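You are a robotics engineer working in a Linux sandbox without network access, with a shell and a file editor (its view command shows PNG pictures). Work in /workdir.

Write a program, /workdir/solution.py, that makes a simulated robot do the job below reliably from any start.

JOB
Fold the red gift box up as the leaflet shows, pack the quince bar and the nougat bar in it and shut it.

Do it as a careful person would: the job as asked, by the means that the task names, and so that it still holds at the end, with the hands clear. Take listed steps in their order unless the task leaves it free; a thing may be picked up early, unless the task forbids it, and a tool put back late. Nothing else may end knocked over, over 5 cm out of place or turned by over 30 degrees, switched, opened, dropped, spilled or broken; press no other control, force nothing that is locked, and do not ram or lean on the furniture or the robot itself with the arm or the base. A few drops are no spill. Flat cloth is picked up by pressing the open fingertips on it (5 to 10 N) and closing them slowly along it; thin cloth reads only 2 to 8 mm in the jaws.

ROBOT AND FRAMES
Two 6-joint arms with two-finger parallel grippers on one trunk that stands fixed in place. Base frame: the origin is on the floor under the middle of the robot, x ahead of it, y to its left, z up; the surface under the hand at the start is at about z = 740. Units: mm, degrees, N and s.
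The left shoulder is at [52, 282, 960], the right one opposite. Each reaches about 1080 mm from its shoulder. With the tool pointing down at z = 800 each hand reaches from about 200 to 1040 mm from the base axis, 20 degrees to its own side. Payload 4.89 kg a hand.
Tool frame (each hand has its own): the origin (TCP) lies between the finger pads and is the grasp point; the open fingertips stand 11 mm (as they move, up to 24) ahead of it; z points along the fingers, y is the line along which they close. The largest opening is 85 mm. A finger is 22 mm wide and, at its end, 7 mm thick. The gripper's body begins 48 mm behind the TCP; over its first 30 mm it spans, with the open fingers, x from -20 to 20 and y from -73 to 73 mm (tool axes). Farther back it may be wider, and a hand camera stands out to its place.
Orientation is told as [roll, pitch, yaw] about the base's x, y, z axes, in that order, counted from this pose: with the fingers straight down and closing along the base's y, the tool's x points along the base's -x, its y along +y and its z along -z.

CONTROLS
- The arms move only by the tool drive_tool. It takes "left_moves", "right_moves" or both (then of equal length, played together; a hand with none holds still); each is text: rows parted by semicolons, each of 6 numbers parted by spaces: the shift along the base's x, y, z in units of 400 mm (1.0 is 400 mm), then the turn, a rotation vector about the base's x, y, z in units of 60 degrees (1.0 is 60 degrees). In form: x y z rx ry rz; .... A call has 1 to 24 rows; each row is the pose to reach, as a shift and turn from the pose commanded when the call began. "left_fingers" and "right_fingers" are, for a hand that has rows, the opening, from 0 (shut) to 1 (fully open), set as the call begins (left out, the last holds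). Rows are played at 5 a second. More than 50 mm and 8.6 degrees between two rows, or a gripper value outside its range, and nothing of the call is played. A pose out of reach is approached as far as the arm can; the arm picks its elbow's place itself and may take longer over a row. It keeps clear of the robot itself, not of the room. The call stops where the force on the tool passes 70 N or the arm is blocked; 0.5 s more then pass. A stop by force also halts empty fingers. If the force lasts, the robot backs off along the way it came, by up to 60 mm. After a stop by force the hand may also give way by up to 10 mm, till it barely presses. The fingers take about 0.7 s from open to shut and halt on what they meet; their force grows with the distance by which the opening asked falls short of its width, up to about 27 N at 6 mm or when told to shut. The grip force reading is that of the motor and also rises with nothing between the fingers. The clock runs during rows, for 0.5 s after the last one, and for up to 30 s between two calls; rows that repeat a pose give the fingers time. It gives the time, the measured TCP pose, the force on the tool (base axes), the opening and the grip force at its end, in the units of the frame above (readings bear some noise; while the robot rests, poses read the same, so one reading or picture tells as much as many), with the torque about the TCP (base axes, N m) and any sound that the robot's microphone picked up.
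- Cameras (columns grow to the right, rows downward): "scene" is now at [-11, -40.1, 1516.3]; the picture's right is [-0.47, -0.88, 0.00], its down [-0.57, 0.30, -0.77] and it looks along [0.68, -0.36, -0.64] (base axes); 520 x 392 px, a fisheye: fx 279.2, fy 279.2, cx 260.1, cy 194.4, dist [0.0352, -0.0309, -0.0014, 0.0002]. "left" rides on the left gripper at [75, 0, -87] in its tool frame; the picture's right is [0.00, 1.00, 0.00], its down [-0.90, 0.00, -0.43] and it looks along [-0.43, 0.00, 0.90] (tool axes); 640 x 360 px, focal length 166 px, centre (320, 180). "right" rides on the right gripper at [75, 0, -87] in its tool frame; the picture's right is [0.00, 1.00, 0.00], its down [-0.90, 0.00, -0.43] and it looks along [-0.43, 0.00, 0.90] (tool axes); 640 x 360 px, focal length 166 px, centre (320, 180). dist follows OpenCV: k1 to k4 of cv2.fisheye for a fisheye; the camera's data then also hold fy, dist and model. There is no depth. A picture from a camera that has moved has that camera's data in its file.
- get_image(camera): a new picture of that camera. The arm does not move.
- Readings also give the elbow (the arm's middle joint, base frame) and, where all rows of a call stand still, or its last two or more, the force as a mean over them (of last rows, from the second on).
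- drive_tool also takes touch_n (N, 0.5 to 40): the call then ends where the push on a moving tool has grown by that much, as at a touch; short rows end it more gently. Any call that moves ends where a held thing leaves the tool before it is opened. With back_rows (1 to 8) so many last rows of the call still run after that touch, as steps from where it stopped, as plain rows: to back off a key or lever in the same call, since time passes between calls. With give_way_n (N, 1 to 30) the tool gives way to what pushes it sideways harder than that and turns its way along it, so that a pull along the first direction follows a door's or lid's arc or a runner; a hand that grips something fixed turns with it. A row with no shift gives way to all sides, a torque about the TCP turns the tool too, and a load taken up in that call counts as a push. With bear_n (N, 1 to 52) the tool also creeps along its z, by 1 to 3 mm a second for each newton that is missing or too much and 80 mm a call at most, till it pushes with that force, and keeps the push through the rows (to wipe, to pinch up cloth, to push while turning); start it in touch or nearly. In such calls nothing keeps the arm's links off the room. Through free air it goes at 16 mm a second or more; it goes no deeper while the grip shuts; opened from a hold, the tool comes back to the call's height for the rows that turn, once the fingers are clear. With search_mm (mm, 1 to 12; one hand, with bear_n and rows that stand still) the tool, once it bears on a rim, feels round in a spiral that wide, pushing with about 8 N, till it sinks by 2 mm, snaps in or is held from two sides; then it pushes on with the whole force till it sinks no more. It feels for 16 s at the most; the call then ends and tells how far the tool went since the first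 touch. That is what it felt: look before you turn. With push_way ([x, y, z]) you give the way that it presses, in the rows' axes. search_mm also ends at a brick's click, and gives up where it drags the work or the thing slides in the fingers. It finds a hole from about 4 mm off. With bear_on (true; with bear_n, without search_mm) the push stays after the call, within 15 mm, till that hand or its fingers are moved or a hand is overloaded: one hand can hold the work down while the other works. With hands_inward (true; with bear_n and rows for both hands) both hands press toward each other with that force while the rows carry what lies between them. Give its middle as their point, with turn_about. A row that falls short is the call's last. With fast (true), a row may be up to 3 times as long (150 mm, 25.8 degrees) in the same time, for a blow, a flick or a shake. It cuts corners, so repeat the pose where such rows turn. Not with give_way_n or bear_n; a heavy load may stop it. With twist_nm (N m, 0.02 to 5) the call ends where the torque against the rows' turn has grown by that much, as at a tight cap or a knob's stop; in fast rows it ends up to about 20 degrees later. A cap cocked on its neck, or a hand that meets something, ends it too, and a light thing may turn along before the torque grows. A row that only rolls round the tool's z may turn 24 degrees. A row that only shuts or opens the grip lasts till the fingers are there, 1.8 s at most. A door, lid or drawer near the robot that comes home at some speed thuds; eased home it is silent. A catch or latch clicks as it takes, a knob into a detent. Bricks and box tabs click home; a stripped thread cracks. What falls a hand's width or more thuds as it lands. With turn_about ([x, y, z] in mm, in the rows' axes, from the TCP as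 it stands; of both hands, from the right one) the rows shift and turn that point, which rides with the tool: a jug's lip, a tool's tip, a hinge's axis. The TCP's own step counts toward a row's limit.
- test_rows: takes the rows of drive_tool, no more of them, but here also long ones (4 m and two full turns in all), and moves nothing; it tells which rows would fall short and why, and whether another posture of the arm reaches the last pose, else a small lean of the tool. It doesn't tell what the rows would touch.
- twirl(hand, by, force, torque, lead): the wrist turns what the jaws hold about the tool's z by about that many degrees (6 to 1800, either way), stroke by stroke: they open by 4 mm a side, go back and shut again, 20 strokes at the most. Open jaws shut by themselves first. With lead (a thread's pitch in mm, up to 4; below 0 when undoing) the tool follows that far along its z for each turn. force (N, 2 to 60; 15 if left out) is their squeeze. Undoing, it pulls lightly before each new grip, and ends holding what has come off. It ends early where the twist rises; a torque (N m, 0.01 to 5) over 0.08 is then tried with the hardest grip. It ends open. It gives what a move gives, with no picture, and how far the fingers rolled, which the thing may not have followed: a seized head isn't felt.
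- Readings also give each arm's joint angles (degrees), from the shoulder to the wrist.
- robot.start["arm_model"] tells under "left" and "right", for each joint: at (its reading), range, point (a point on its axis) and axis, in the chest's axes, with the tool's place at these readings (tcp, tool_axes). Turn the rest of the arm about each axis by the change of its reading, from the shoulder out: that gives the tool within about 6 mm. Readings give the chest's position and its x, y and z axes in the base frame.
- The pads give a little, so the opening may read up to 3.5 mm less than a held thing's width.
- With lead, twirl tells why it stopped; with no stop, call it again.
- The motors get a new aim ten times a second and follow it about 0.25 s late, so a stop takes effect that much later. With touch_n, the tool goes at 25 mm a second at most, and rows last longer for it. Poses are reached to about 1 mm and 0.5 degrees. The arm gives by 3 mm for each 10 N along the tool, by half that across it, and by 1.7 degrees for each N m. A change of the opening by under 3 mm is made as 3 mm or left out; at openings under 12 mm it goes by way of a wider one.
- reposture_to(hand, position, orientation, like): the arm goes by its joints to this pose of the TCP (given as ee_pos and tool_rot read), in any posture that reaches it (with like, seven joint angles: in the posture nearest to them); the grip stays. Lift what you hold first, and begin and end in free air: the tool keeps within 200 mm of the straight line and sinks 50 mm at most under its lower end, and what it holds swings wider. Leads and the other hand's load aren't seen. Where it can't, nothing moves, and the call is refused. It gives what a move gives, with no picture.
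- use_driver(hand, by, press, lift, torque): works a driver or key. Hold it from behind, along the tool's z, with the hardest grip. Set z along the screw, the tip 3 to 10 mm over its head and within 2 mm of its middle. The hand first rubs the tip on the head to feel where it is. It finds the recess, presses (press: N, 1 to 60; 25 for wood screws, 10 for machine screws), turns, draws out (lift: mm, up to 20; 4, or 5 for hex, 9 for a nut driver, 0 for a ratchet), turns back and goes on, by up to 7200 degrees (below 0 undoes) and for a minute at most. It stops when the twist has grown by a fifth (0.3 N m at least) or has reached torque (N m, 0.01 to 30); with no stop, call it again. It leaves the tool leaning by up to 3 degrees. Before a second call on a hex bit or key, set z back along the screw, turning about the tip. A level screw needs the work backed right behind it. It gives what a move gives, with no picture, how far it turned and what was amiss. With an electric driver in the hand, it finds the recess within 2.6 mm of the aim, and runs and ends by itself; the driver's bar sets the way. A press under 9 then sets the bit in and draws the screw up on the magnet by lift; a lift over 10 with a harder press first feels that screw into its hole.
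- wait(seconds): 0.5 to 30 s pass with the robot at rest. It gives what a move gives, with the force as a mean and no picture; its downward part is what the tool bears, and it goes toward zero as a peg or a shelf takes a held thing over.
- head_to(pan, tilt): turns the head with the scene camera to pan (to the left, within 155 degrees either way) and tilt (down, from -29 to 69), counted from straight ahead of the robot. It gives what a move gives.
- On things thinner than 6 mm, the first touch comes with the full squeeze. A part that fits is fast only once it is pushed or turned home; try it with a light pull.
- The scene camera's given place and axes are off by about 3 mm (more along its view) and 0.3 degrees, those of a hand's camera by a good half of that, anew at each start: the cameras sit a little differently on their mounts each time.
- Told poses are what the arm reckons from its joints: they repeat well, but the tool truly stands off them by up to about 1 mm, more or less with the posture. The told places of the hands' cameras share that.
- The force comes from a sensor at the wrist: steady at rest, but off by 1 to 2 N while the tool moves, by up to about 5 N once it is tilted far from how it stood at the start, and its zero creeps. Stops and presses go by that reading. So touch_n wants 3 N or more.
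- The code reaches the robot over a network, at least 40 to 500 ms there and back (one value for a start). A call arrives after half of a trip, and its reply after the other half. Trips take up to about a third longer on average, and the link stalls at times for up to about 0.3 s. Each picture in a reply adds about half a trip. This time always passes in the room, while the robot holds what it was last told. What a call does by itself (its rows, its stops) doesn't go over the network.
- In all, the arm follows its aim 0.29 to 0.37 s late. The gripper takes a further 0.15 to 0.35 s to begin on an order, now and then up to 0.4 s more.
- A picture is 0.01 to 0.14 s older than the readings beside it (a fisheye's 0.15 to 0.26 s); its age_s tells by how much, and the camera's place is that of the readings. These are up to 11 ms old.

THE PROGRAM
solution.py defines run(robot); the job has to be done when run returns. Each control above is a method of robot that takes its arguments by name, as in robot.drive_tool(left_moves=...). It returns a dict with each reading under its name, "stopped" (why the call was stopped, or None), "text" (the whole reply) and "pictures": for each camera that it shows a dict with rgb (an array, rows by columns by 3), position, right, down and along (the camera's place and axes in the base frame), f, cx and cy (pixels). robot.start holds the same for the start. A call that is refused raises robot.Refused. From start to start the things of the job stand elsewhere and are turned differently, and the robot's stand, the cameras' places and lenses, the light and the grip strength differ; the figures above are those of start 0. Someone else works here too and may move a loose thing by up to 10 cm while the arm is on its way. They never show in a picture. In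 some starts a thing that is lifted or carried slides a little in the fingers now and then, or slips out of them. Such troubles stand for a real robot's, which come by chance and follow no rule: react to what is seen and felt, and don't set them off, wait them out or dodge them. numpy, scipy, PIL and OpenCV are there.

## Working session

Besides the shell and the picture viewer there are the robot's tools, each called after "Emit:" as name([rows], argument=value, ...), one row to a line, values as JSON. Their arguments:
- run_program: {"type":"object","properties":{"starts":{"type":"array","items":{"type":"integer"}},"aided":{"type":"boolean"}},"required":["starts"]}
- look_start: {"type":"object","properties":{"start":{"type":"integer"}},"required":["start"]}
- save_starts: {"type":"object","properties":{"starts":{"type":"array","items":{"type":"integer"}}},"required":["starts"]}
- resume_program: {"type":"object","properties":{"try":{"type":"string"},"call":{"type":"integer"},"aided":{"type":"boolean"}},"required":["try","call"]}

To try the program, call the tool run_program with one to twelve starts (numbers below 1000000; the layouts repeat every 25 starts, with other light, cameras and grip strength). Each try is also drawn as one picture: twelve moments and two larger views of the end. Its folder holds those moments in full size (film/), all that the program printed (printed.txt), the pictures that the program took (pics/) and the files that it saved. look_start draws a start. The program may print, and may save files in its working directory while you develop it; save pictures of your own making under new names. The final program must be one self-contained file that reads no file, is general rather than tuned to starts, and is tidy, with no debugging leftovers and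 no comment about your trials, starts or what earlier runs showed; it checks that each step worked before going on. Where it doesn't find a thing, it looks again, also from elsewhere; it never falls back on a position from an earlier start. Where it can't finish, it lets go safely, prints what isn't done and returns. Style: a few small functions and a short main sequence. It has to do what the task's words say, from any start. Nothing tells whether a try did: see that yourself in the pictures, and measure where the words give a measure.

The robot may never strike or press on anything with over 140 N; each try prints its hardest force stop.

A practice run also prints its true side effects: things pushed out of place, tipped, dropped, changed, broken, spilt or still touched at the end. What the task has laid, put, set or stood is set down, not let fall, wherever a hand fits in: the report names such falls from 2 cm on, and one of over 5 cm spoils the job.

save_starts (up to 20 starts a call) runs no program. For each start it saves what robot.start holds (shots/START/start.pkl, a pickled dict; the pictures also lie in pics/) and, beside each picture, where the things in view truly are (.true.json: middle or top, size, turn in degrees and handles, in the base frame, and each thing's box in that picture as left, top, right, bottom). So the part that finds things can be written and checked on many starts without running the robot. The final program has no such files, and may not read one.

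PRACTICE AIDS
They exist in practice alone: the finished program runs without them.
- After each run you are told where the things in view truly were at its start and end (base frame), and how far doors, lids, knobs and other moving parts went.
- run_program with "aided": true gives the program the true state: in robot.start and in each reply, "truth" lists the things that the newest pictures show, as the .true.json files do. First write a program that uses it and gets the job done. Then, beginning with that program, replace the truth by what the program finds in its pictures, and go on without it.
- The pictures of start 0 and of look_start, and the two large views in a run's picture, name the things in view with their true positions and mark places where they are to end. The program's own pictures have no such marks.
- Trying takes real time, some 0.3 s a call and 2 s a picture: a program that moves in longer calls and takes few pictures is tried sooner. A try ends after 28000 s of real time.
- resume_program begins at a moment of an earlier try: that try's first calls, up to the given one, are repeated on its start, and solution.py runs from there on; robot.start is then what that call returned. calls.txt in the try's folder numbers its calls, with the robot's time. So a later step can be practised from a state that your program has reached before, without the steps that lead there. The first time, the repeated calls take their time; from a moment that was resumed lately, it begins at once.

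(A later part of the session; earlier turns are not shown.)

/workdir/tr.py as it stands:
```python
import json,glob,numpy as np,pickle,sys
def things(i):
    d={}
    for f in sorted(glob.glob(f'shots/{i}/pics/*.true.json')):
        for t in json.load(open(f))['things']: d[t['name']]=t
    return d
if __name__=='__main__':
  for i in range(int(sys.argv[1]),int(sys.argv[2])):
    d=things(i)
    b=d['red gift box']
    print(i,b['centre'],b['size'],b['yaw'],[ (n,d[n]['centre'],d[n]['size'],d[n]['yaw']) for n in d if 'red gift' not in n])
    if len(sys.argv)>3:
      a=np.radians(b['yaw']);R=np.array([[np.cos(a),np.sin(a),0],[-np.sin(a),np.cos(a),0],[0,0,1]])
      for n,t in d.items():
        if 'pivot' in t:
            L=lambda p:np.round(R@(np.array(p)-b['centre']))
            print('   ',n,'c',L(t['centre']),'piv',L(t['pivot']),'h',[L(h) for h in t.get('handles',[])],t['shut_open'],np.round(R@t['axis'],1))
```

```bash
cd /workdir && ls v | head -30; grep -l leaflet shots/2/pics/*.true.json | head -2; python3 - <<'E'
import glob,cv2,numpy as np,cam
from tr import things
T=things(2); print({k:v for k,v in T.items() if 'leaf' in k or 'instr' in k})
E
```

```text
a.png
all_left.png
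all_right.png
all_scene.png
b.png
{}
```

```bash
cd /workdir && python3 - <<'E'
import glob,cv2,numpy as np
fs=['runs/028_start7/pics/245_right.png','runs/028_start7/pics/264_right.png']
a=cv2.imread(fs[1])[170:360,0:230]; a=cv2.resize(cv2.rotate(a,cv2.ROTATE_180),None,fx=2.6,fy=2.6,interpolation=cv2.INTER_CUBIC)
import os
f=sorted(glob.glob('runs/029_start2/film/*.png'))[0]; b=cv2.imread(f); print(b.shape)
h,w=b.shape[:2]; b=b[int(h*.37):int(h*.67),int(w*.53):int(w*.78)]; b=cv2.resize(b,(int(b.shape[1]*a.shape[0]/b.shape[0]),a.shape[0]),interpolation=cv2.INTER_CUBIC)
cv2.imwrite('v/a.png',np.hstack([a,b]))
E
```

```text
(400, 640, 3)
```

View /workdir/v/a.png

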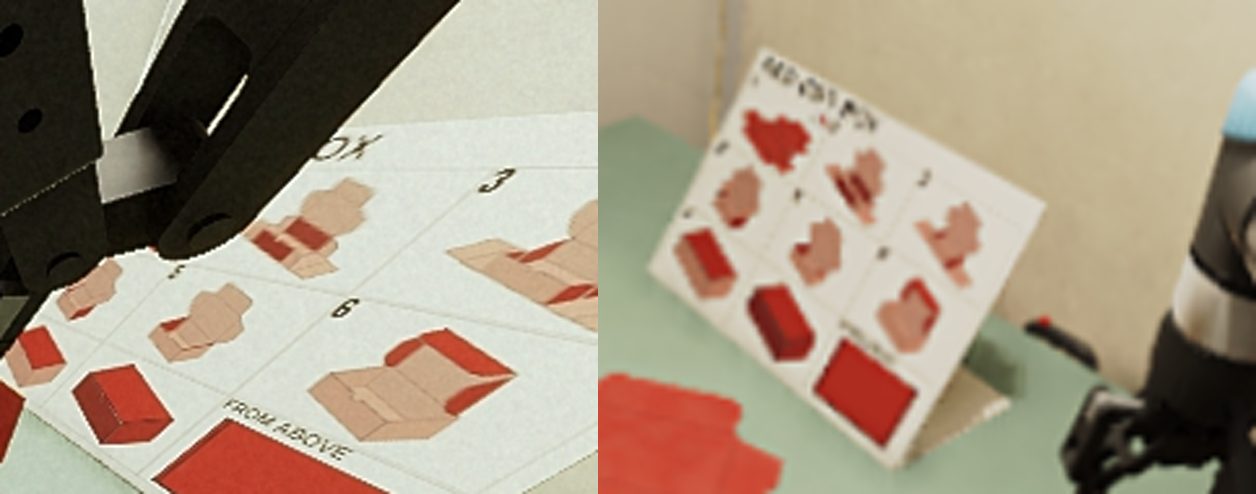

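```bash
cd /workdir && wc -l src/*.py && cat src/a_base.py src/b_arms.py
```

```text
  150 src/a_base.py
  125 src/b_arms.py
   96 src/c_vision.py
   74 src/d_room.py
  291 src/e_moves.py
   83 src/f_plan.py
  313 src/g_steps.py
 1132 total
"""Fold the flat gift box, pack the two bars in it and shut it.

Poses are 4x4 matrices. The box frame lies on the table under the middle of the box's base, with x along
the box and y towards the lid. Flaps that lie flat cannot be picked up, so the blank is first slid to the
table's edge, where the fingers get under it. Every crease is bent well past square because it springs back.
"""
from collections import namedtuple
from functools import partial
from itertools import product

import cv2
import numpy as np
from scipy import ndimage
from scipy.sparse.csgraph import dijkstra
from scipy.spatial.transform import Rotation

RIGHT, LEFT = 1, -1
HANDS = {RIGHT: 'right', LEFT: 'left'}
X, Y, Z = np.eye(3)
TABLE = 740.0
CARD = 1.8


class Trouble(Exception):
    """A step could not be done."""


# ---------------------------------------------------------------- geometry

def vec(*values):
    return np.array(values, float)


def sin(degrees):
    return np.sin(np.radians(degrees))


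def cos(degrees):
    return np.cos(np.radians(degrees))


def unit(v):
    return v / np.linalg.norm(v, axis=-1, keepdims=True)


def wrap(degrees, period=360):
    return (degrees + period / 2) % period - period / 2


def turn(axis, degrees):
    return Rotation.from_rotvec(np.multiply.outer(np.radians(degrees), axis)).as_matrix()


def pose(axes, origin):
    matrix = np.zeros(np.shape(axes)[:-2] + (4, 4))
    matrix[..., :3, :3], matrix[..., :3, 3], matrix[..., 3, 3] = axes, origin, 1
    return matrix


def hinge(point, axis, degrees):
    axes = turn(axis, degrees)
    return pose(axes, point - axes @ point)


def frame(place):
    """The frame of a thing that stands on the table at (x, y, yaw); takes arrays of places too."""
    place = np.asarray(place, float)
    axes = turn(Z, place[..., 2].ravel()).reshape(place.shape[:-1] + (3, 3))
    return pose(axes, place * (1, 1, 0) + TABLE * Z)


def apply(matrix, points):
    return points @ matrix[..., :3, :3].swapaxes(-1, -2) + matrix[..., None, :3, 3]


def raised(matrix, height):
    return pose(np.eye(3), height * Z) @ matrix


def grid(*ranges):
    return np.stack(np.meshgrid(*ranges, indexing='ij'), -1).reshape(-1, len(ranges))


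def both_ways(span, step):
    count = int(span / step + .5)
    return step * np.arange(-count, count + 1)


# ---------------------------------------------------------------- the blank

def mirrored(corners, x=1, y=1):
    return np.array(corners, float) * (x, y)


def rectangle(x0, x1, y0, y1):
    return np.array([(x0, y0), (x1, y0), (x1, y1), (x0, y1)], float)


def blank_panels():
    """name: (parent, a point of the crease, its axis, corners in the flat blank)"""
    ear = [(88.3, 58.5), (139, 59.5), (140, 98.5), (116, 112.3), (88.3, 114)]
    wing = [(82.5, 119), (95, 121.5), (116, 139), (134.5, 165), (134.5, 202.5), (82.5, 220.5)]
    tuck = [(78.5, 225.5), (78.5, 257), (72, 273), (57, 279.5)]
    inner = [(155.5, -53.5), (215.5, -50.5), (215.5, 50.5), (155.5, 53.5)]
    panels = {'base': (None, None, None, rectangle(-90.5, 90.5, -56, 56)),
              'front': ('base', -56 * Y, -X, rectangle(-88.3, 88.3, -116, -56)),
              'back': ('base', 56 * Y, X, rectangle(-88.3, 88.3, 56, 116)),
              'lid': ('back', 116 * Y, X, rectangle(-82.5, 82.5, 116, 225.5)),
              'tuck': ('lid', 225.5 * Y, X, np.vstack([tuck, mirrored(tuck[::-1], -1)]))}
    for s in HANDS:
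        panels['front ear', s] = ('front', s * 88.3 * X, -s * Y, mirrored(ear, s, -1))
        panels['back ear', s] = ('back', s * 88.3 * X, -s * Y, mirrored(ear, s))
        panels['wing', s] = ('lid', s * 82.5 * X, -s * Y, mirrored(wing, s))
        panels['outer', s] = ('base', s * 90.5 * X, -s * Y, mirrored(rectangle(90.5, 153, -56, 56), s))
        panels['inner', s] = (('outer', s), s * 153 * X, -s * Y, mirrored(inner, s))
    return panels


PANELS = blank_panels()


def border(corners, height, spacing):
    """Points along a level polygon's edges, and their outward normals."""
    following = np.roll(corners, -1, axis=0)
    sense = np.sign(np.sum(corners[:, 0] * following[:, 1] - corners[:, 1] * following[:, 0]))
    points, normals = [], []
    for a, b in zip(corners, following):
        count = max(1, round(np.linalg.norm(b - a) / spacing))
        points += [(*(a + (b - a) * (i + .5) / count), height) for i in range(count)]
        normals += [sense * np.cross(unit(vec(*(b - a), 0)), Z)] * count
    return np.array(points), np.array(normals)


def folding(name, folds):
    """Takes a panel from the flat blank to where it stands with the creases at these angles."""
    parent, point, axis, _ = PANELS[name]
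    if parent is None:
        return np.eye(4)
    return folding(parent, folds) @ hinge(point + Z * CARD / 2, axis, folds.get(name, 0))


BORDERS = {name: border(panel[3], CARD / 2, 8) for name, panel in PANELS.items()}


def box_outline(folds, without=()):
    """Points along the panels' edges and their normals, with the creases at these angles."""
    matrices = {name: folding(name, folds) for name in PANELS if name not in without}
    return (np.vstack([apply(matrix, BORDERS[name][0]) for name, matrix in matrices.items()]),
            np.vstack([BORDERS[name][1] @ matrix[:3, :3].T for name, matrix in matrices.items()]))


# ---------------------------------------------------------------- the arms

SHOULDER = vec(60, -420, 960)
JOINT_RANGES = np.array([(-170, 170), (-95, 112), (2, 164), (-66, 273), (12, 168), (-175, 175)])
HAND_BALLS = np.array([(0, 0, 10), (0, 45, -60), (0, -45, -60), (75, 0, -100), (0, 0, -105), (0, 0, -175)])
BALL_RADII = vec(14, 22, 22, 25, 44, 42, 44, 44, 44, 42, 42, 50)

# Poses to pass for each hand, finger openings, mm per row, and seconds to stay at the end.
Move = namedtuple('Move', 'paths grip step pause', defaults=({}, 45, 0))


def dot(a, b):
    return np.sum(a * b, -1)


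def posture(side, tool):
    """Joint angles for tool poses, the reach to spare in mm, and the middles of balls that cover the arm."""
    flip = vec(1, side, 1)
    ahead, across = tool[..., :3, 2] * flip, tool[..., :3, 0] * flip
    wrist = tool[..., :3, 3] * flip - 242 * ahead - SHOULDER
    radius = np.maximum(np.hypot(wrist[..., 0], wrist[..., 1]), 134)
    q1 = np.arctan2(wrist[..., 1], wrist[..., 0]) - np.arcsin(134 / radius)
    out = np.cos(q1)[..., None] * X + np.sin(q1)[..., None] * Y
    normal = np.cross(Z, out)
    link = unit(np.cross(ahead, normal))
    bend = wrist - 100 * link
    end = bend - 134 * normal
    length = np.linalg.norm(end, axis=-1)
    q3 = np.arccos(np.clip((length ** 2 - 425 ** 2 - 392 ** 2) / (2 * 425 * 392), -1, 1))
    q2 = np.arctan2(dot(end, out), end[..., 2]) - np.arctan2(392 * np.sin(q3), 425 + 392 * np.cos(q3))
    q4 = q2 + q3 + np.pi / 2 - np.arctan2(dot(link, out), link[..., 2])
    q6 = np.arctan2(-dot(across, np.cross(ahead, link)), -dot(across, link))
    elbow = 425 * (np.sin(q2)[..., None] * out + np.cos(q2)[..., None] * Z)
    balls = np.stack([wrist, bend, end, .75 * end + .25 * elbow, .5 * (end + elbow), elbow], -2)
    joints = np.degrees(np.stack([q1, q2, q3, q4, np.arccos(dot(ahead, normal)), q6], -1))
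    return joints, 812 - length, np.concatenate([apply(tool, HAND_BALLS), (balls + SHOULDER) * flip], -2)


def between(side, start, end, shares):
    """Poses on the straight way; the hand rolls the way round that its last joint allows."""
    swing = Rotation.from_matrix(end[:3, :3] @ start[:3, :3].T).as_rotvec(degrees=True)

    def straight(t):
        return pose(turn(swing, t) @ start[:3, :3], start[:3, 3] + np.outer(t, end[:3, 3] - start[:3, 3]))

    roll = posture(side, straight(np.linspace(0, 1, 13)))[0][:, 5]
    unwind = side * (roll[-1] - np.unwrap(roll, period=360)[-1])
    return straight(shares) @ pose(turn(Z, unwind * shares), 0)


def rows_through(starts, paths, step, twist=8):
    """Rows for both hands, in step with each other, that lead through the poses of their paths."""
    count = max(map(len, paths.values()), default=1)
    stops = {s: [starts[s], *paths.get(s, [])] for s in HANDS}
    stops = {s: stops[s] + stops[s][-1:] * (count + 1 - len(stops[s])) for s in HANDS}
    rows = {s: [] for s in HANDS}
    for i in range(count):
        needed = 1
        for s in HANDS:
            way = between(s, *stops[s][i:i + 2], np.linspace(0, 1, 9))
            swing = Rotation.from_matrix(way[1:, :3, :3] @ way[:-1, :3, :3].swapaxes(1, 2)).magnitude().max()
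            needed = max(needed, np.linalg.norm(way[-1, :3, 3] - way[0, :3, 3]) / step, 8 * np.degrees(swing) / twist)
        for s in HANDS:
            rows[s] += list(between(s, *stops[s][i:i + 2], np.linspace(0, 1, int(needed + .999) + 1)[1:]))
    return rows


class Arms:
    """Drives both hands to absolute poses."""

    def __init__(self, robot):
        self.robot, self.reading, self.clicks = robot, robot.start, 0
        self.told = {s: self.measured(s) for s in HANDS}
        self.aim = dict(self.told)

    def measured(self, side):
        axes = Rotation.from_euler('xyz', self.reading[HANDS[side] + '_tool_rot'], degrees=True).as_matrix()
        return pose(axes * (-1, 1, -1), self.reading[HANDS[side] + '_ee_pos'])

    def width(self, side):
        return self.reading[HANDS[side] + '_gripper_width']

    def lift_force(self, side):
        return self.reading[HANDS[side] + '_ft_force'][2]

    def pictures(self, *cameras):
        return [self.robot.get_image(camera=camera)['pictures'][camera] for camera in cameras]

    def play(self, moves, base=np.eye(4)):
        for move in moves:
            self.go({s: [base @ p for p in path] for s, path in move.paths.items()}, *move[1:])

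    def go(self, paths, grip={}, step=45, pause=0):
        rows = rows_through(self.aim, paths, step)
        rows = {s: rows[s] + rows[s][-1:] * round(pause * 5) for s in HANDS}
        for _ in range(len(rows[LEFT]) // 20 + 6):
            rows = rows_through(self.told, rows, 49, 8.5)
            done = self.send({s: rows[s][:20] for s in HANDS}, grip)
            rows, grip = {s: rows[s][done:] for s in HANDS}, {}
            if not rows[LEFT]:
                return
        raise Trouble('the hands kept stopping')

    def send(self, rows, grip):
        """Plays one call's rows and returns how many of them are done."""
        order = {HANDS[s] + '_fingers': width / 85 for s, width in grip.items()}
        for s, hand in HANDS.items():
            poses, told = np.array(rows[s]), self.told[s]
            turns = Rotation.from_matrix(poses[:, :3, :3] @ told[:3, :3].T).as_rotvec(degrees=True)
            table = np.hstack([(poses[:, :3, 3] - told[:3, 3]) / 400, turns / 60])
            order[hand + '_moves'] = ';'.join(' '.join(f'{v:.5f}' for v in row) for row in table)
        self.reading = self.robot.drive_tool(**order)
        text, stopped = self.reading['text'], self.reading['stopped']
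        self.clicks += text.count('click')
        self.aim = {s: rows[s][-1] for s in HANDS}
        self.told = {s: self.measured(s) if stopped or f'{hand} hand out of reach' in text else self.aim[s]
                     for s, hand in HANDS.items()}
        if stopped and 'left the tool' in text:
            return int(text.split('in row ')[1].split()[0]) - 1
        if stopped or any(np.linalg.norm((self.told[s] - self.aim[s])[:3, 3]) > 20 for s in HANDS):
            self.aim = dict(self.told)
            raise Trouble(stopped or 'a pose was out of reach')
        return len(rows[LEFT])
```

```bash
cd /workdir && cat src/c_vision.py src/d_room.py
```

```text
# ---------------------------------------------------------------- seeing

def sample(picture, image, points):
    """The image's values where these points show in the picture; NaN where they do not."""
    axes = np.array([picture['right'], picture['down'], picture['along']])
    x, y, z = np.moveaxis((points - picture['position']) @ axes.T, -1, 0)
    if picture.get('model') == 'fisheye':
        radius = np.hypot(x, y) + 1e-9
        angle = np.minimum(np.arctan2(radius, z), 1.4)
        scale = angle * np.polyval([*picture['dist'][::-1], 1], angle ** 2) / radius
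    else:
        scale = 1 / np.maximum(z, 1e-3)
    row = picture['cy'] + picture.get('fy', picture['f']) * y * scale - .5
    column = picture['cx'] + picture['f'] * x * scale - .5
    return ndimage.map_coordinates(image, [row, column], order=1, cval=np.nan)


def tinted(pictures, tint):
    """Each picture with how much of a tint its pixels have; the black grippers are left unknown."""
    views = []
    for picture in pictures:
        rgb = cv2.GaussianBlur(picture['rgb'].astype(np.float32), (0, 0), .8)
        light = rgb.max(axis=2)
        image = tint(*np.moveaxis(rgb, 2, 0) / (light + 10))
        image[(light < .22 * np.percentile(light, 85)) & (np.ptp(rgb, axis=2) < .4 * (light + 10))] = np.nan
        views.append((picture, image))
    return views


def red(r, g, b):
    return np.clip((r - g - np.maximum(g - b, 0)) / .4, 0, 1)


def yellow(r, g, b):
    return np.clip((np.minimum(r, g * 1.2) - b - .15) / .45, 0, 1)


def green(r, g, b):
    return np.clip((g - r) / .35, 0, 1)


def greenish(r, g, b):
    return g / (r + .02)


def pale(r, g, b):
    return np.clip((b - .3) / .4, 0, 1)


def contrast(views, outline, frames, depth):
    """For each frame, by how much the tint falls across the outline, as a mean over its points."""
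    points, normals = outline
    reach = normals * depth * np.resize([1, .35, .7], len(points))[:, None]
    inside, outside = apply(frames, points - reach), apply(frames, points + reach)
    return sum(np.nan_to_num(sample(*view, inside) - sample(*view, outside)).mean(-1) for view in views)


def fit(views, outline, guess, span, swing, step, leads=1):
    """The place (x, y, yaw) round the guess where the outline fits best, and its contrast there."""
    per_mm = 45 / np.linalg.norm(outline[0][:, :2], axis=1).max()
    places = guess + grid(both_ways(span, step), both_ways(span, step), both_ways(swing, step * per_mm))
    some = tuple(part[::4 if step > 6 else 1] for part in outline)
    scores = np.concatenate([contrast(views, some, frame(chunk), max(4, 1.3 * step))
                             for chunk in np.array_split(places, len(places) // 2000 + 1)])
    if step < .6:
        return places[scores.argmax()], scores.max()
    fits = []
    for _ in range(leads):
        lead = places[scores.argmax()]
        fits.append(fit(views, outline, lead, 1.3 * step, 1.3 * step * per_mm, step / 3))
        scores[np.linalg.norm((places - lead) / (1, 1, per_mm), axis=1) < 3 * step] = -1
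    return max(fits, key=lambda found: found[1])


Bar = namedtuple('Bar', 'name length width height tint slot')
BARS = Bar('quince bar', 95, 40, 18, yellow, -27), Bar('nougat bar', 90, 36, 17, green, 30)
BOARD = 8


def bar_outline(bar, floor):
    """The bar's upper and lower edges, and those of its white label."""
    corners = rectangle(-.5, .5, -.5, .5) * (bar.length, bar.width)
    label = border(corners * (.6, .8), floor + bar.height, 3)
    parts = border(corners, floor + bar.height, 6), border(corners, floor, 6), (label[0], -label[1])
    return tuple(map(np.vstack, zip(*parts)))


def find_edge(pictures, box, yaw=None):
    """The table's edge between the robot and the box, as a place with y pointing onto the table."""
    views = tinted(pictures, pale)
    line = np.outer(both_ways(330, 10), X), np.tile(-Y, (67, 1))
    yaws, distances = grid(np.arange(-160, -20, 1.) if yaw is None else [yaw], np.arange(-30, 400, 5.)).T
    places = np.stack([box[0] + distances * sin(yaws), box[1] - distances * cos(yaws), yaws], -1)
    return fit(views, line, places[contrast(views, line, frame(places), 10).argmax()], 4, 1.5, 2)


# ---------------------------------------------------------------- the room

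class Room:
    """The table top and what else stands on it, from one picture, as maps of distances."""
    CELL, CORNER, SHAPE = 10, vec(100, -800), (130, 160)
    LOW, TALL = 28, 280

    def __init__(self, picture, box, edge, bars):
        cells = self.CORNER + self.CELL * grid(*map(np.arange, self.SHAPE)).reshape(*self.SHAPE, 2)
        points = np.dstack([cells, np.full(self.SHAPE, TABLE)])
        hue, card = (sample(*tinted([picture], tint)[0], points) for tint in (greenish, red))
        beyond = apply(np.linalg.inv(frame(edge)), points)[..., 1] > 0
        round_blank = self.hull((apply(frame(box), box_outline({})[0])[:, :2] - self.CORNER) / self.CELL)
        blank = ndimage.binary_dilation(ndimage.binary_dilation(round_blank) & (card > .4))
        near = ndimage.binary_dilation(round_blank, iterations=8) & ~round_blank & beyond
        bare = (np.abs(hue / np.nanmedian(hue[near]) - 1.04) < .1) & beyond
        patches = ndimage.label(ndimage.binary_opening(bare, iterations=2))[0]
        top = self.hull(np.argwhere(np.isin(patches, patches[near & (patches > 0)]) | blank & beyond))
        things = ndimage.binary_erosion(top, iterations=2) & ~bare & ~blank
        things = ndimage.binary_opening(things, np.ones((3, 3)))
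        board = np.linalg.norm(cells - np.mean(bars, 0)[:2], axis=-1) < 150
        self.maps = {'low': self.distances(self.hull(np.argwhere(things & board))), 'tall': self.distances(things & ~board),
                     'rim': self.distances(beyond & ~top)}
        self.edge = edge

    def hull(self, cells):
        corners = cv2.convexHull(np.round(cells[:, ::-1]).astype(np.int32))
        return cv2.fillConvexPoly(np.zeros(self.SHAPE, np.uint8), corners, 1) > 0

    def distances(self, mask):
        mask[0, 0] = True
        return self.CELL * np.where(mask, .5 - ndimage.distance_transform_edt(mask),
                                    ndimage.distance_transform_edt(~mask) - .5)

    def distance(self, name, points):
        cells = np.moveaxis((points[..., :2] - self.CORNER) / self.CELL, -1, 0)
        return ndimage.map_coordinates(self.maps[name], cells, order=1, mode='nearest')

    def inland(self, points):
        """How far points lie inside the table's edges."""
        edge = frame(self.edge)
        return np.minimum((points - edge[:3, 3]) @ edge[:3, 1], self.distance('rim', points))

    def gap(self, points):
        """How far points are from the other things on the table."""
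        height = points[..., 2] - TABLE
        return np.minimum(np.maximum(self.distance('low', points), height - self.LOW),
                          np.maximum(self.distance('tall', points), height - self.TALL))

    def leeway(self, tools):
        """The least room in mm that the hands have at these poses: in reach, joints and clearance."""
        rooms, balls = [], []
        for side, poses in tools.items():
            joints, spare, middles = posture(side, poses)
            travel = np.ptp(JOINT_RANGES, axis=1) / 2 - np.abs(wrap(joints - JOINT_RANGES.mean(1)))
            over_table = np.maximum(middles[..., 2] - TABLE, -self.inland(middles))
            rooms += [spare, 3 * travel.min(-1), (self.gap(middles) - BALL_RADII).min(-1),
                      (over_table - BALL_RADII)[..., 4:].min(-1)]
            balls.append(middles.astype(np.float32))
        if len(balls) == 2:
            apart = np.linalg.norm(balls[0][..., :, None, :] - balls[1][..., None, :, :], axis=-1)
            rooms.append((apart - BALL_RADII - BALL_RADII[:, None]).min((-1, -2)))
        return np.min(rooms, 0)

    def leeway_for(self, moves, places):
        """For each place of the box, the least room that the hands have in these moves."""
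        stops = [{s: watch(s) for s in HANDS}]
        for move in moves:
            for i in range(max(map(len, move.paths.values()), default=0)):
                stops.append({**stops[-1], **{s: path[min(i, len(path) - 1)] for s, path in move.paths.items()}})
        tools = {s: np.array([stop[s] for stop in stops]) for s in HANDS}
        return np.array([self.leeway({s: box @ tools[s] for s in HANDS}).min() for box in frame(places)])
```

```bash
cd /workdir && cat src/e_moves.py src/f_plan.py
```

```text
# ---------------------------------------------------------------- motions, in the box frame

def tip(width):
    """How far the fingertips stand ahead of the grasp point at this opening."""
    return np.interp(width, [0, 25, 40, 55, 70, 85], [24, 24, 22.6, 20.1, 16.4, 11])


def lean(x, y, camera):
    """Axes of a hand that leans by x and y per unit of height, with its camera to the given side."""
    ahead = -unit(vec(x, y, 1))
    across = unit(camera - ahead * (camera @ ahead))
    return np.array([across, np.cross(ahead, across), ahead]).T


def tool(point, axes, pad=(0, 0, 24)):
    """The pose that puts a point of the hand, by default its shut fingertips, at the point."""
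    return pose(axes, vec(*point) - axes @ vec(*pad))


def watch(side):
    """Where a hand waits, with the whole box in its camera's view."""
    return pose(lean(side * .43, -.38, vec(side * .75, -.66, 0)), (side * 114, -100, 202))


def home(side, *via):
    return Move({side: [*via, watch(side)]})


def aside(side):
    return Move({side: [pose(np.eye(3), (side * 110, 0, 10)) @ watch(side)]})


SEATS = {'wing': (120.5, 122, 15, 4.5), 'back': (152.5, 64.5, 11, 11),
         'front': (152.5, -64.5, 11, -11), 'lid': (94.5, 228.5, 11, 11)}
SEAT_PAIRS = [('wing', 'wing'), ('wing', 'front'), ('front', 'wing'), ('back', 'front'), ('front', 'back'),
              ('lid', 'front'), ('front', 'lid')]
CAGES = [{RIGHT: (right, way, way * a), LEFT: (left, -way, -way * b)}
         for (right, left), way, a, b in product(SEAT_PAIRS, (1, -1), (1, -1), (1, -1))]


def seat_pose(seat, height, out=0):
    """A shut finger that stands in, or a little out of, an inner corner of the blank's outline."""
    name, end, camera = seat
    x, y, out_x, out_y = SEATS[name]
    return tool((end * (x + out * out_x), y + out * out_y, height), lean(0, 0, camera * X))


def behind_back(angle, yaw=0, gap=0, base=np.eye(4), side=RIGHT):
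    """The fingertips behind the back wall, which stands at this angle to the table.

    Where the box's yaw turns a low wall away from the robot, the hand comes more from the side to reach it.
    """
    away = np.interp(yaw, [-135, -90], [0, 1]) * np.interp(angle, [52, 72], [1, 0])
    slope = np.interp(angle, [45, 50, 60, 70, 90], [2.1, 1.8, 1.4, 1.15, 1]) * (1 - .2 * away)
    axes, normal = lean(side * (1.15 + away), slope, Z) @ turn(Z, -side * 15), vec(0, -sin(angle), cos(angle))
    foot = base[:3] @ (side * np.interp(angle, [55, 80], [79, 72]), 56, 1, 1)
    return tool(foot + 49 * vec(0, cos(angle), sin(angle)) - (1 + gap) * normal, axes,
                (11 * np.sign(axes[:, 0] @ normal), 7 * np.sign(axes[:, 1] @ normal), 24))


def way_behind(angle, yaw=0, base=np.eye(4), side=RIGHT):
    """From the waiting place round the wing to behind the back wall."""
    near = behind_back(angle, yaw, 9, base, side)
    beside = pose(np.eye(3), (side * 110, 5, 15)) @ near
    return [tool((side * 200, 20, 160), lean(side, .4, vec(side * .3, -1, 1))), beside, near]


def raise_back(yaw, edge):
    """The open left hand rocks the blank on the table's edge, so that the right gets behind the back wall."""
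    def rocked(angle):
        return edge @ hinge(0 * X, X, angle) @ np.linalg.inv(edge)

    def clamp(angle, height):
        return rocked(angle) @ tool((30, -58, height), lean(0, 0, -X), (0, 0, tip(85)))

    entry, shares = way_behind(44, yaw, rocked(42)), np.linspace(0, 1, 10)
    yield Move({RIGHT: entry[:1]}, {RIGHT: 0, LEFT: 85})
    yield Move({LEFT: [clamp(0, 60), clamp(0, 8)]})
    yield Move({LEFT: [clamp(0, -1.5)]}, step=4)
    yield Move({LEFT: [clamp(angle, -1.5) for angle in range(5, 46, 5)]}, pause=.2)
    yield Move({RIGHT: entry[1:]})
    yield Move({LEFT: [clamp(45 * (1 - t), -1.5 - 5 * t) for t in shares],
                RIGHT: [behind_back(46 + 24 * t, yaw, 0, rocked(42 * (1 - t))) for t in shares]})
    yield Move({RIGHT: [behind_back(angle, yaw) for angle in (80, 90, 100, 113)]}, pause=10)
    yield Move({RIGHT: [behind_back(angle, yaw) for angle in (95, 80, 68, 56)] + way_behind(56, yaw)[::-1]})
    yield Move({LEFT: [clamp(0, 10)]}, step=10)
    yield home(LEFT, clamp(0, 70))
    yield home(RIGHT)


def crease_back(yaw, now, end):
    """The left fingertips hold the base down, from so low that the lid passes over them."""
    def on_base(height):
        return tool((35, -15, height), lean(0, -2.3, -Y), (11, 0, 24))

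    yield Move({LEFT: [on_base(70), on_base(9)]}, {LEFT: 0, RIGHT: 0})
    yield Move({LEFT: [on_base(-4.5)]}, step=5)
    yield Move({RIGHT: way_behind(now, yaw)})
    yield Move({RIGHT: [behind_back(angle, yaw) for angle in np.linspace(now, end, 10)]}, pause=15)
    yield home(RIGHT, *[behind_back(angle, yaw) for angle in np.linspace(end, 88, 6)], *way_behind(85, yaw)[::-1])
    yield home(LEFT, on_base(70))


def under_front(angle, radius=50):
    point = 62, -56 - radius * cos(angle) - sin(angle), 1 + radius * sin(angle) - cos(angle)
    return tool(point, lean(0, -1.19, -Y), (-11, 0, 24))


def crease_front(now, end):
    """The right fingertips hold a side wall down; the left lift the front wall from below the table's edge."""
    def on_strip(height):
        return tool((138, 20, height), lean(.5, 0, X), (11, 0, 24))

    yield Move({RIGHT: [on_strip(70), on_strip(9)]}, {RIGHT: 0})
    yield Move({RIGHT: [on_strip(-7)]}, step=5)
    yield Move({LEFT: [under_front(50, 130), under_front(20, 85), under_front(now - 9, 82)]}, {LEFT: 0})
    yield Move({LEFT: [under_front(now - 12)]}, step=15)
    yield Move({LEFT: [under_front(angle) for angle in np.linspace(now, end, 11)]}, pause=15)
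    yield home(LEFT, *[under_front(angle) for angle in np.linspace(end, 60, 6)], under_front(50, 110))
    yield home(RIGHT, on_strip(70))


def on_wall(side, height=33):
    """The fingers astride the front wall, by which a hand holds the box."""
    return tool((side * (30 + height / 2), -56, height), lean(side * .5, 0, side * X))


def take_wall(side):
    yield Move({side: [on_wall(side, 100), on_wall(side)]}, {side: 45})
    yield Move({}, {side: 0}, pause=.6)


def leave_wall(side):
    yield Move({}, {side: 45}, pause=.4)
    yield home(side, on_wall(side, 100))


EAR_PATHS = {1: np.array([(-45, 48, 1.1, 0), (0, 44, 1.1, -.1), (45, 40, .9, -.35), (90, 36, .5, -.42), (145, 36, .2, -.45)]),
             -1: np.array([(-45, 45, .3, -.3), (20, 40, .3, -.1), (90, 36, .2, 0), (145, 38, .1, 0)])}


def fold_ear(side, wall, end):
    """A shut finger sweeps an ear of the back wall (1) or of the front wall (-1) round into the box."""
    def at(angle, height=14, out=0):
        radius, x, y = (np.interp(angle, EAR_PATHS[wall][:, 0], column) for column in EAR_PATHS[wall][:, 1:].T)
        point = side * (88.3 + (radius + out) * cos(angle)), wall * (56 - (radius + out) * sin(angle)), height
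        return tool(point, lean(side * x, y, -Y))

    approach = [at(15, 110, 55), at(-45, 70, 35)] if wall > 0 else [at(-45, 90)]
    yield Move({side: approach + [at(-45)]}, {side: 0})
    yield Move({side: [at(angle) for angle in np.linspace(-45, end, 12)]}, pause=1)
    yield Move({side: [at(angle) for angle in np.linspace(end, 50, 6)] + [at(45, 85, 15)]})


def right_back(side):
    """Brings the back wall upright again; when it leans back, its ears keep the side walls from closing."""
    yield Move({side: way_behind(72, side=side)}, {side: 0})
    yield Move({side: [behind_back(angle, side=side) for angle in (80, 90, 97)]}, step=15, pause=2)
    yield home(side, *way_behind(82, side=side)[::-1])


def at_side(side, x, z, slope, width=0):
    """The inner fingertip at x and z beside or over a side wall."""
    axes = lean(side * slope, 0, -Y)
    return tool((side * x, -12, z), axes, (0, -width / 2 * np.sign(axes[0, 1] * side), tip(width)))


def raise_side(side):
    """The holding hand tips the box so that a finger gets under the side wall and raises it."""
    def rolled(angle):
        return hinge(-side * 92 * X, Y, -side * angle) @ on_wall(-side)

    at = partial(at_side, side)
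    arc = [at(90.5 + r * cos(a), r * sin(a), slope)
           for r, a, slope in ((100, 32, .8), (97, 50, .75), (95, 65, .65), (95, 78, .5))]
    yield Move({side: [at(232, 100, .5)]}, {side: 0})
    yield Move({side: [at(232, 70, .55), at(228, 30, .6)], -side: [rolled(7), rolled(14)]})
    yield Move({side: [at(188, 24, .75), *arc], -side: [rolled(14), rolled(4), rolled(0)]}, step=25)
    yield Move({side: [at(110, 95, .36, 50)]}, {side: 50}, pause=.4)
    yield Move({side: [at(85, 100, .36, 50), at(62, 92, .36, 50), at(50, 68, .36, 50)]}, step=20)


def catch_side(side):
    """Gets astride a side wall that has sprung half open, and stands it up."""
    at = partial(at_side, side)
    yield Move({side: [at(130, 150, 1, 85), at(75, 94, 1, 85)]}, {side: 85})
    yield Move({side: [at(34, 104, 1, 85)]}, step=15)
    yield Move({side: [at(58, 80, 1, 50)]}, {side: 50}, pause=.4)
    yield Move({side: [at(50, 68, .5, 50)]}, step=15)


def tuck_side(side):
    """Turns the inner wall down over the ears and squeezes it against the outer one."""
    at = partial(at_side, side)
    yield Move({side: [at(50, 45, .3, 50), at(53, 28, .1, 50)]}, step=20)
    yield Move({side: [at(70, 22, 0, 28)]}, {side: 28}, pause=.4)
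    yield Move({side: [at(88.5, 22, 0)]}, pause=.2)
    yield Move({}, {side: 0}, pause=1)
    yield Move({side: [at(88.5, 11, 0)]}, step=4, pause=.4)


def leave_side(side):
    yield Move({}, {side: 30}, pause=.4)
    yield Move({side: [at_side(side, 88.5, 90, 0)]})


def press_side(side, y, depth):
    """Presses on the top of a side wall to drive its tabs home."""
    def at(height):
        return tool((side * 88, y, height), lean(0, 0, vec(side, -.6, 0)))

    yield Move({side: [at(90), at(68)]}, {side: 0})
    yield Move({side: [at(62 - depth)]}, step=4, pause=.6)
    yield Move({side: [at(90)]}, step=15)


GRIP_HEIGHT, CARRY_HEIGHT = 6, 82


def over_bar(bar, height, ahead=0):
    """The fingers round a bar that lies along x, their tips at this height."""
    return tool((ahead, 0, height), lean(-.2, 0, -X), (0, 0, tip(bar.width)))


def over_slot(bar, height, ahead=0):
    """The same where the bar is to lie, across the box."""
    return pose(turn(Z, 90), (bar.slot, 1, 0)) @ over_bar(bar, height, ahead)


def gate(side, height):
    """A pose beside the box, by which the hand gets round the open lid."""
    return tool((side * 220, -60, height), lean(0, -.2, -Y))


def put_bar(side, bar, slid=0):
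    yield Move({side: [over_slot(bar, CARRY_HEIGHT, -slid), over_slot(bar, 24, -slid)]}, step=20)
    yield Move({side: [over_slot(bar, CARD + GRIP_HEIGHT, -slid)]}, step=6, pause=.2)
    yield Move({}, {side: bar.width + 6}, pause=.4)
    yield Move({side: [over_slot(bar, 60, -slid), over_slot(bar, 110, -20)]}, step=30)


def fold_tuck(side, end=116):
    def at(angle, x=63):
        axes = turn(X, angle) @ np.array([Z, np.cross(-side * X, Z), -side * X]).T
        return tool(vec(side * x, 56, 170.5) + turn(X, angle) @ (38 * Z), axes)

    yield Move({side: [at(0, 135), at(0)]}, {side: 50})
    yield Move({}, {side: 0}, pause=.6)
    yield Move({side: [at(angle) for angle in np.linspace(0, end, 7)]}, pause=.2)
    yield Move({side: [at(90), at(62)]})
    yield Move({}, {side: 25}, pause=.4)
    yield Move({side: [at(62, 160)]})


def fold_wing(side):
    """One finger turns the wing in, and then both squeeze it flat against the lid."""
    def at(x, y, width=55):
        return tool((side * x, y + width / 2, 112), lean(side * 1.43, 0, side * X), (0, 0, tip(width)))

    yield Move({side: [at(175, 30), at(165, 84), at(120, 84)]}, {side: 55})
    yield Move({side: [at(120, 62), at(112, 40), at(98, 28), at(78, 24), at(54, 28)]}, step=20)
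    yield Move({side: [at(54, 54.5, 0)]}, {side: 0}, pause=.8)
    yield Move({}, {side: 55}, pause=.4)
    yield home(side, at(80, 26), at(140, 26))


def shut_lid(side):
    """The other hand holds the box down. This one, astride lid and tuck, steers the tuck in and presses."""
    def on_rim(height):
        return tool((-side * 87.5, -8, height), lean(-side * .58, 0, -side * X), (-11, 0, tip(50)))

    def astride(angle, tilt, width=33, lift=0):
        axes = turn(X, tilt) @ lean(0, 0, side * X)
        point = vec(side * 25, 56, 61) + turn(X, angle) @ (0, 1 + lift, 80.5)
        return tool(point, axes, (0, width / 2 * np.sign(axes[1, 1]), tip(width)))

    behind = astride(0, -22, 85, 32)
    yield Move({-side: [on_rim(110), on_rim(72)]}, {-side: 50})
    yield Move({-side: [on_rim(56.5)]}, step=5)
    yield Move({side: [tool((side * 40, -20, 235), lean(side * .1, 0, side * X)), raised(behind, 65), behind]}, {side: 85})
    yield Move({side: [astride(angle, -22, 85) for angle in (5, 20, 34)]}, step=20)
    for angle, tilt, width in (40, -18, 56), (44, -2, 48), (48, 13, 40), (52, 27, 33):
        yield Move({side: [astride(angle, tilt, width)]}, {side: width}, pause=.2)
    yield Move({side: [astride(60, 35), astride(68, 43)]}, step=10, pause=.2)
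    yield Move({side: [astride(71, 15), astride(75, -18)]}, step=10)
    yield Move({side: [astride(85, -15), astride(90, -15), astride(94, -15)]}, step=8, pause=5)
    yield Move({side: [raised(astride(94, -15), 60)]}, step=15)
    yield home(side)
    yield home(-side, on_rim(110))


# ---------------------------------------------------------------- where to work

INSET = 60
FOLDED_WALLS = {'front': 90, 'back': 90}
CAGE_POSES = {s: np.array([seat_pose(cage[s], 0, 1) for cage in CAGES]) for s in HANDS}


def apart(a, b):
    """How far two places are apart, in mm; a degree counts as three."""
    gap = np.subtract(a, b)
    return np.hypot(np.linalg.norm(gap[..., :2], axis=-1), 3 * wrap(gap[..., 2]))


def way(start, end):
    return np.linspace(start, (*end[:2], start[2] + wrap(end[2] - start[2])), 9)


def box_leeway(room, places, folds):
    """For each place, the room that the box has: to other things, and against tipping off the table."""
    frames = frame(places)
    gaps = room.gap(apply(frames, box_outline(folds)[0][::2])).min(-1)
    return np.minimum(gaps, room.inland(apply(frames, vec(0, 0 if folds else 55, 0)[None])[:, 0]) - 45)


def can_slide(room, start, end, folds):
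    leeway = box_leeway(room, way(start, end), folds)
    return leeway.min() >= min(8, leeway[0] - 3, leeway[-1] - 3)


def cage_leeway(room, places):
    """For each pair of finger seats and each place of the blank, the room that the hands have."""
    tools = {s: frame(places) @ CAGE_POSES[s][:, None] for s in HANDS}
    return np.min([room.leeway(tools), *(room.inland(poses[..., :3, 3]) - 10 for poses in tools.values())], 0)


def plan_stroke(room, start, goal):
    """The first stop, and the finger seats for it, on the cheapest chain of straight slides to the goal."""
    random = np.random.default_rng(0)
    line = way(start, goal)
    stops = line[0] + random.random((700, 1)) * (line[-1] - line[0]) + random.normal(0, (60, 60, 10), (700, 3))
    stops = np.vstack([start, goal, stops[box_leeway(room, stops, {}) > 8][:300]])
    at_stops = cage_leeway(room, stops)
    leeway = np.max([np.minimum.outer(row, row) for row in at_stops], 0)
    lengths, seats = apart(stops[:, None], stops), {}
    for _ in range(1500):
        costs = np.where(leeway > 2, 1 + lengths / 300 + 8 / np.clip(leeway, 2, 25), 0)
        following = dijkstra(costs, indices=1, return_predecessors=True)[1]
        if following[0] < 0:
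            break
        i = 0
        while (i, following[i]) in seats:
            i = following[i]
        if i == 1:
            return stops[following[0]], seats[0, following[0]]
        j = following[i]
        along = cage_leeway(room, way(stops[i], stops[j])).min(1) if can_slide(room, stops[i], stops[j], {}) else 0 * X
        leeway[i, j] = leeway[j, i] = along.max()
        seats[i, j] = CAGES[np.minimum(along, 20).argmax()]
    raise Trouble('the hands cannot slide the blank to the edge of the table')


def plan_station(room, box):
    """The place at the table's edge, with the front wall over it, that leaves the most room for both walls."""
    spots = apply(frame(room.edge), grid(both_ways(500, 10), [INSET], [0]))
    places = spots * (1, 1, 0) + room.edge[2] * Z
    moves = [*raise_back(room.edge[2], pose(np.eye(3), -INSET * Y)), *crease_back(room.edge[2], 50, 152),
             *crease_front(0, 140), *take_wall(LEFT)]
    leeway = np.min([room.leeway_for(moves, places), box_leeway(room, places, {}) - 5,
                     cage_leeway(room, places).max(0)], 0)
    return places[np.argmax(np.minimum(leeway, 24) - .02 * apart(places, box))]


def plan_bench(room, box, holder, moves):
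    """The nearest place on the table with room for these moves, to which the holding hand can draw the box."""
    places = box + grid(both_ways(250, 25), both_ways(250, 25), both_ways(50, 10))
    places = places[(box_leeway(room, places, FOLDED_WALLS) > 15) & (room.inland(frame(places)[:, :3, 3]) > 95)]
    merit = np.minimum(room.leeway_for(moves, places), 25) - .03 * apart(places, box)
    for place in places[np.argsort(-merit)]:
        if can_slide(room, box, place, FOLDED_WALLS) and room.leeway_for(take_wall(holder), way(box, place)).min() > 0:
            return place
    return box
```

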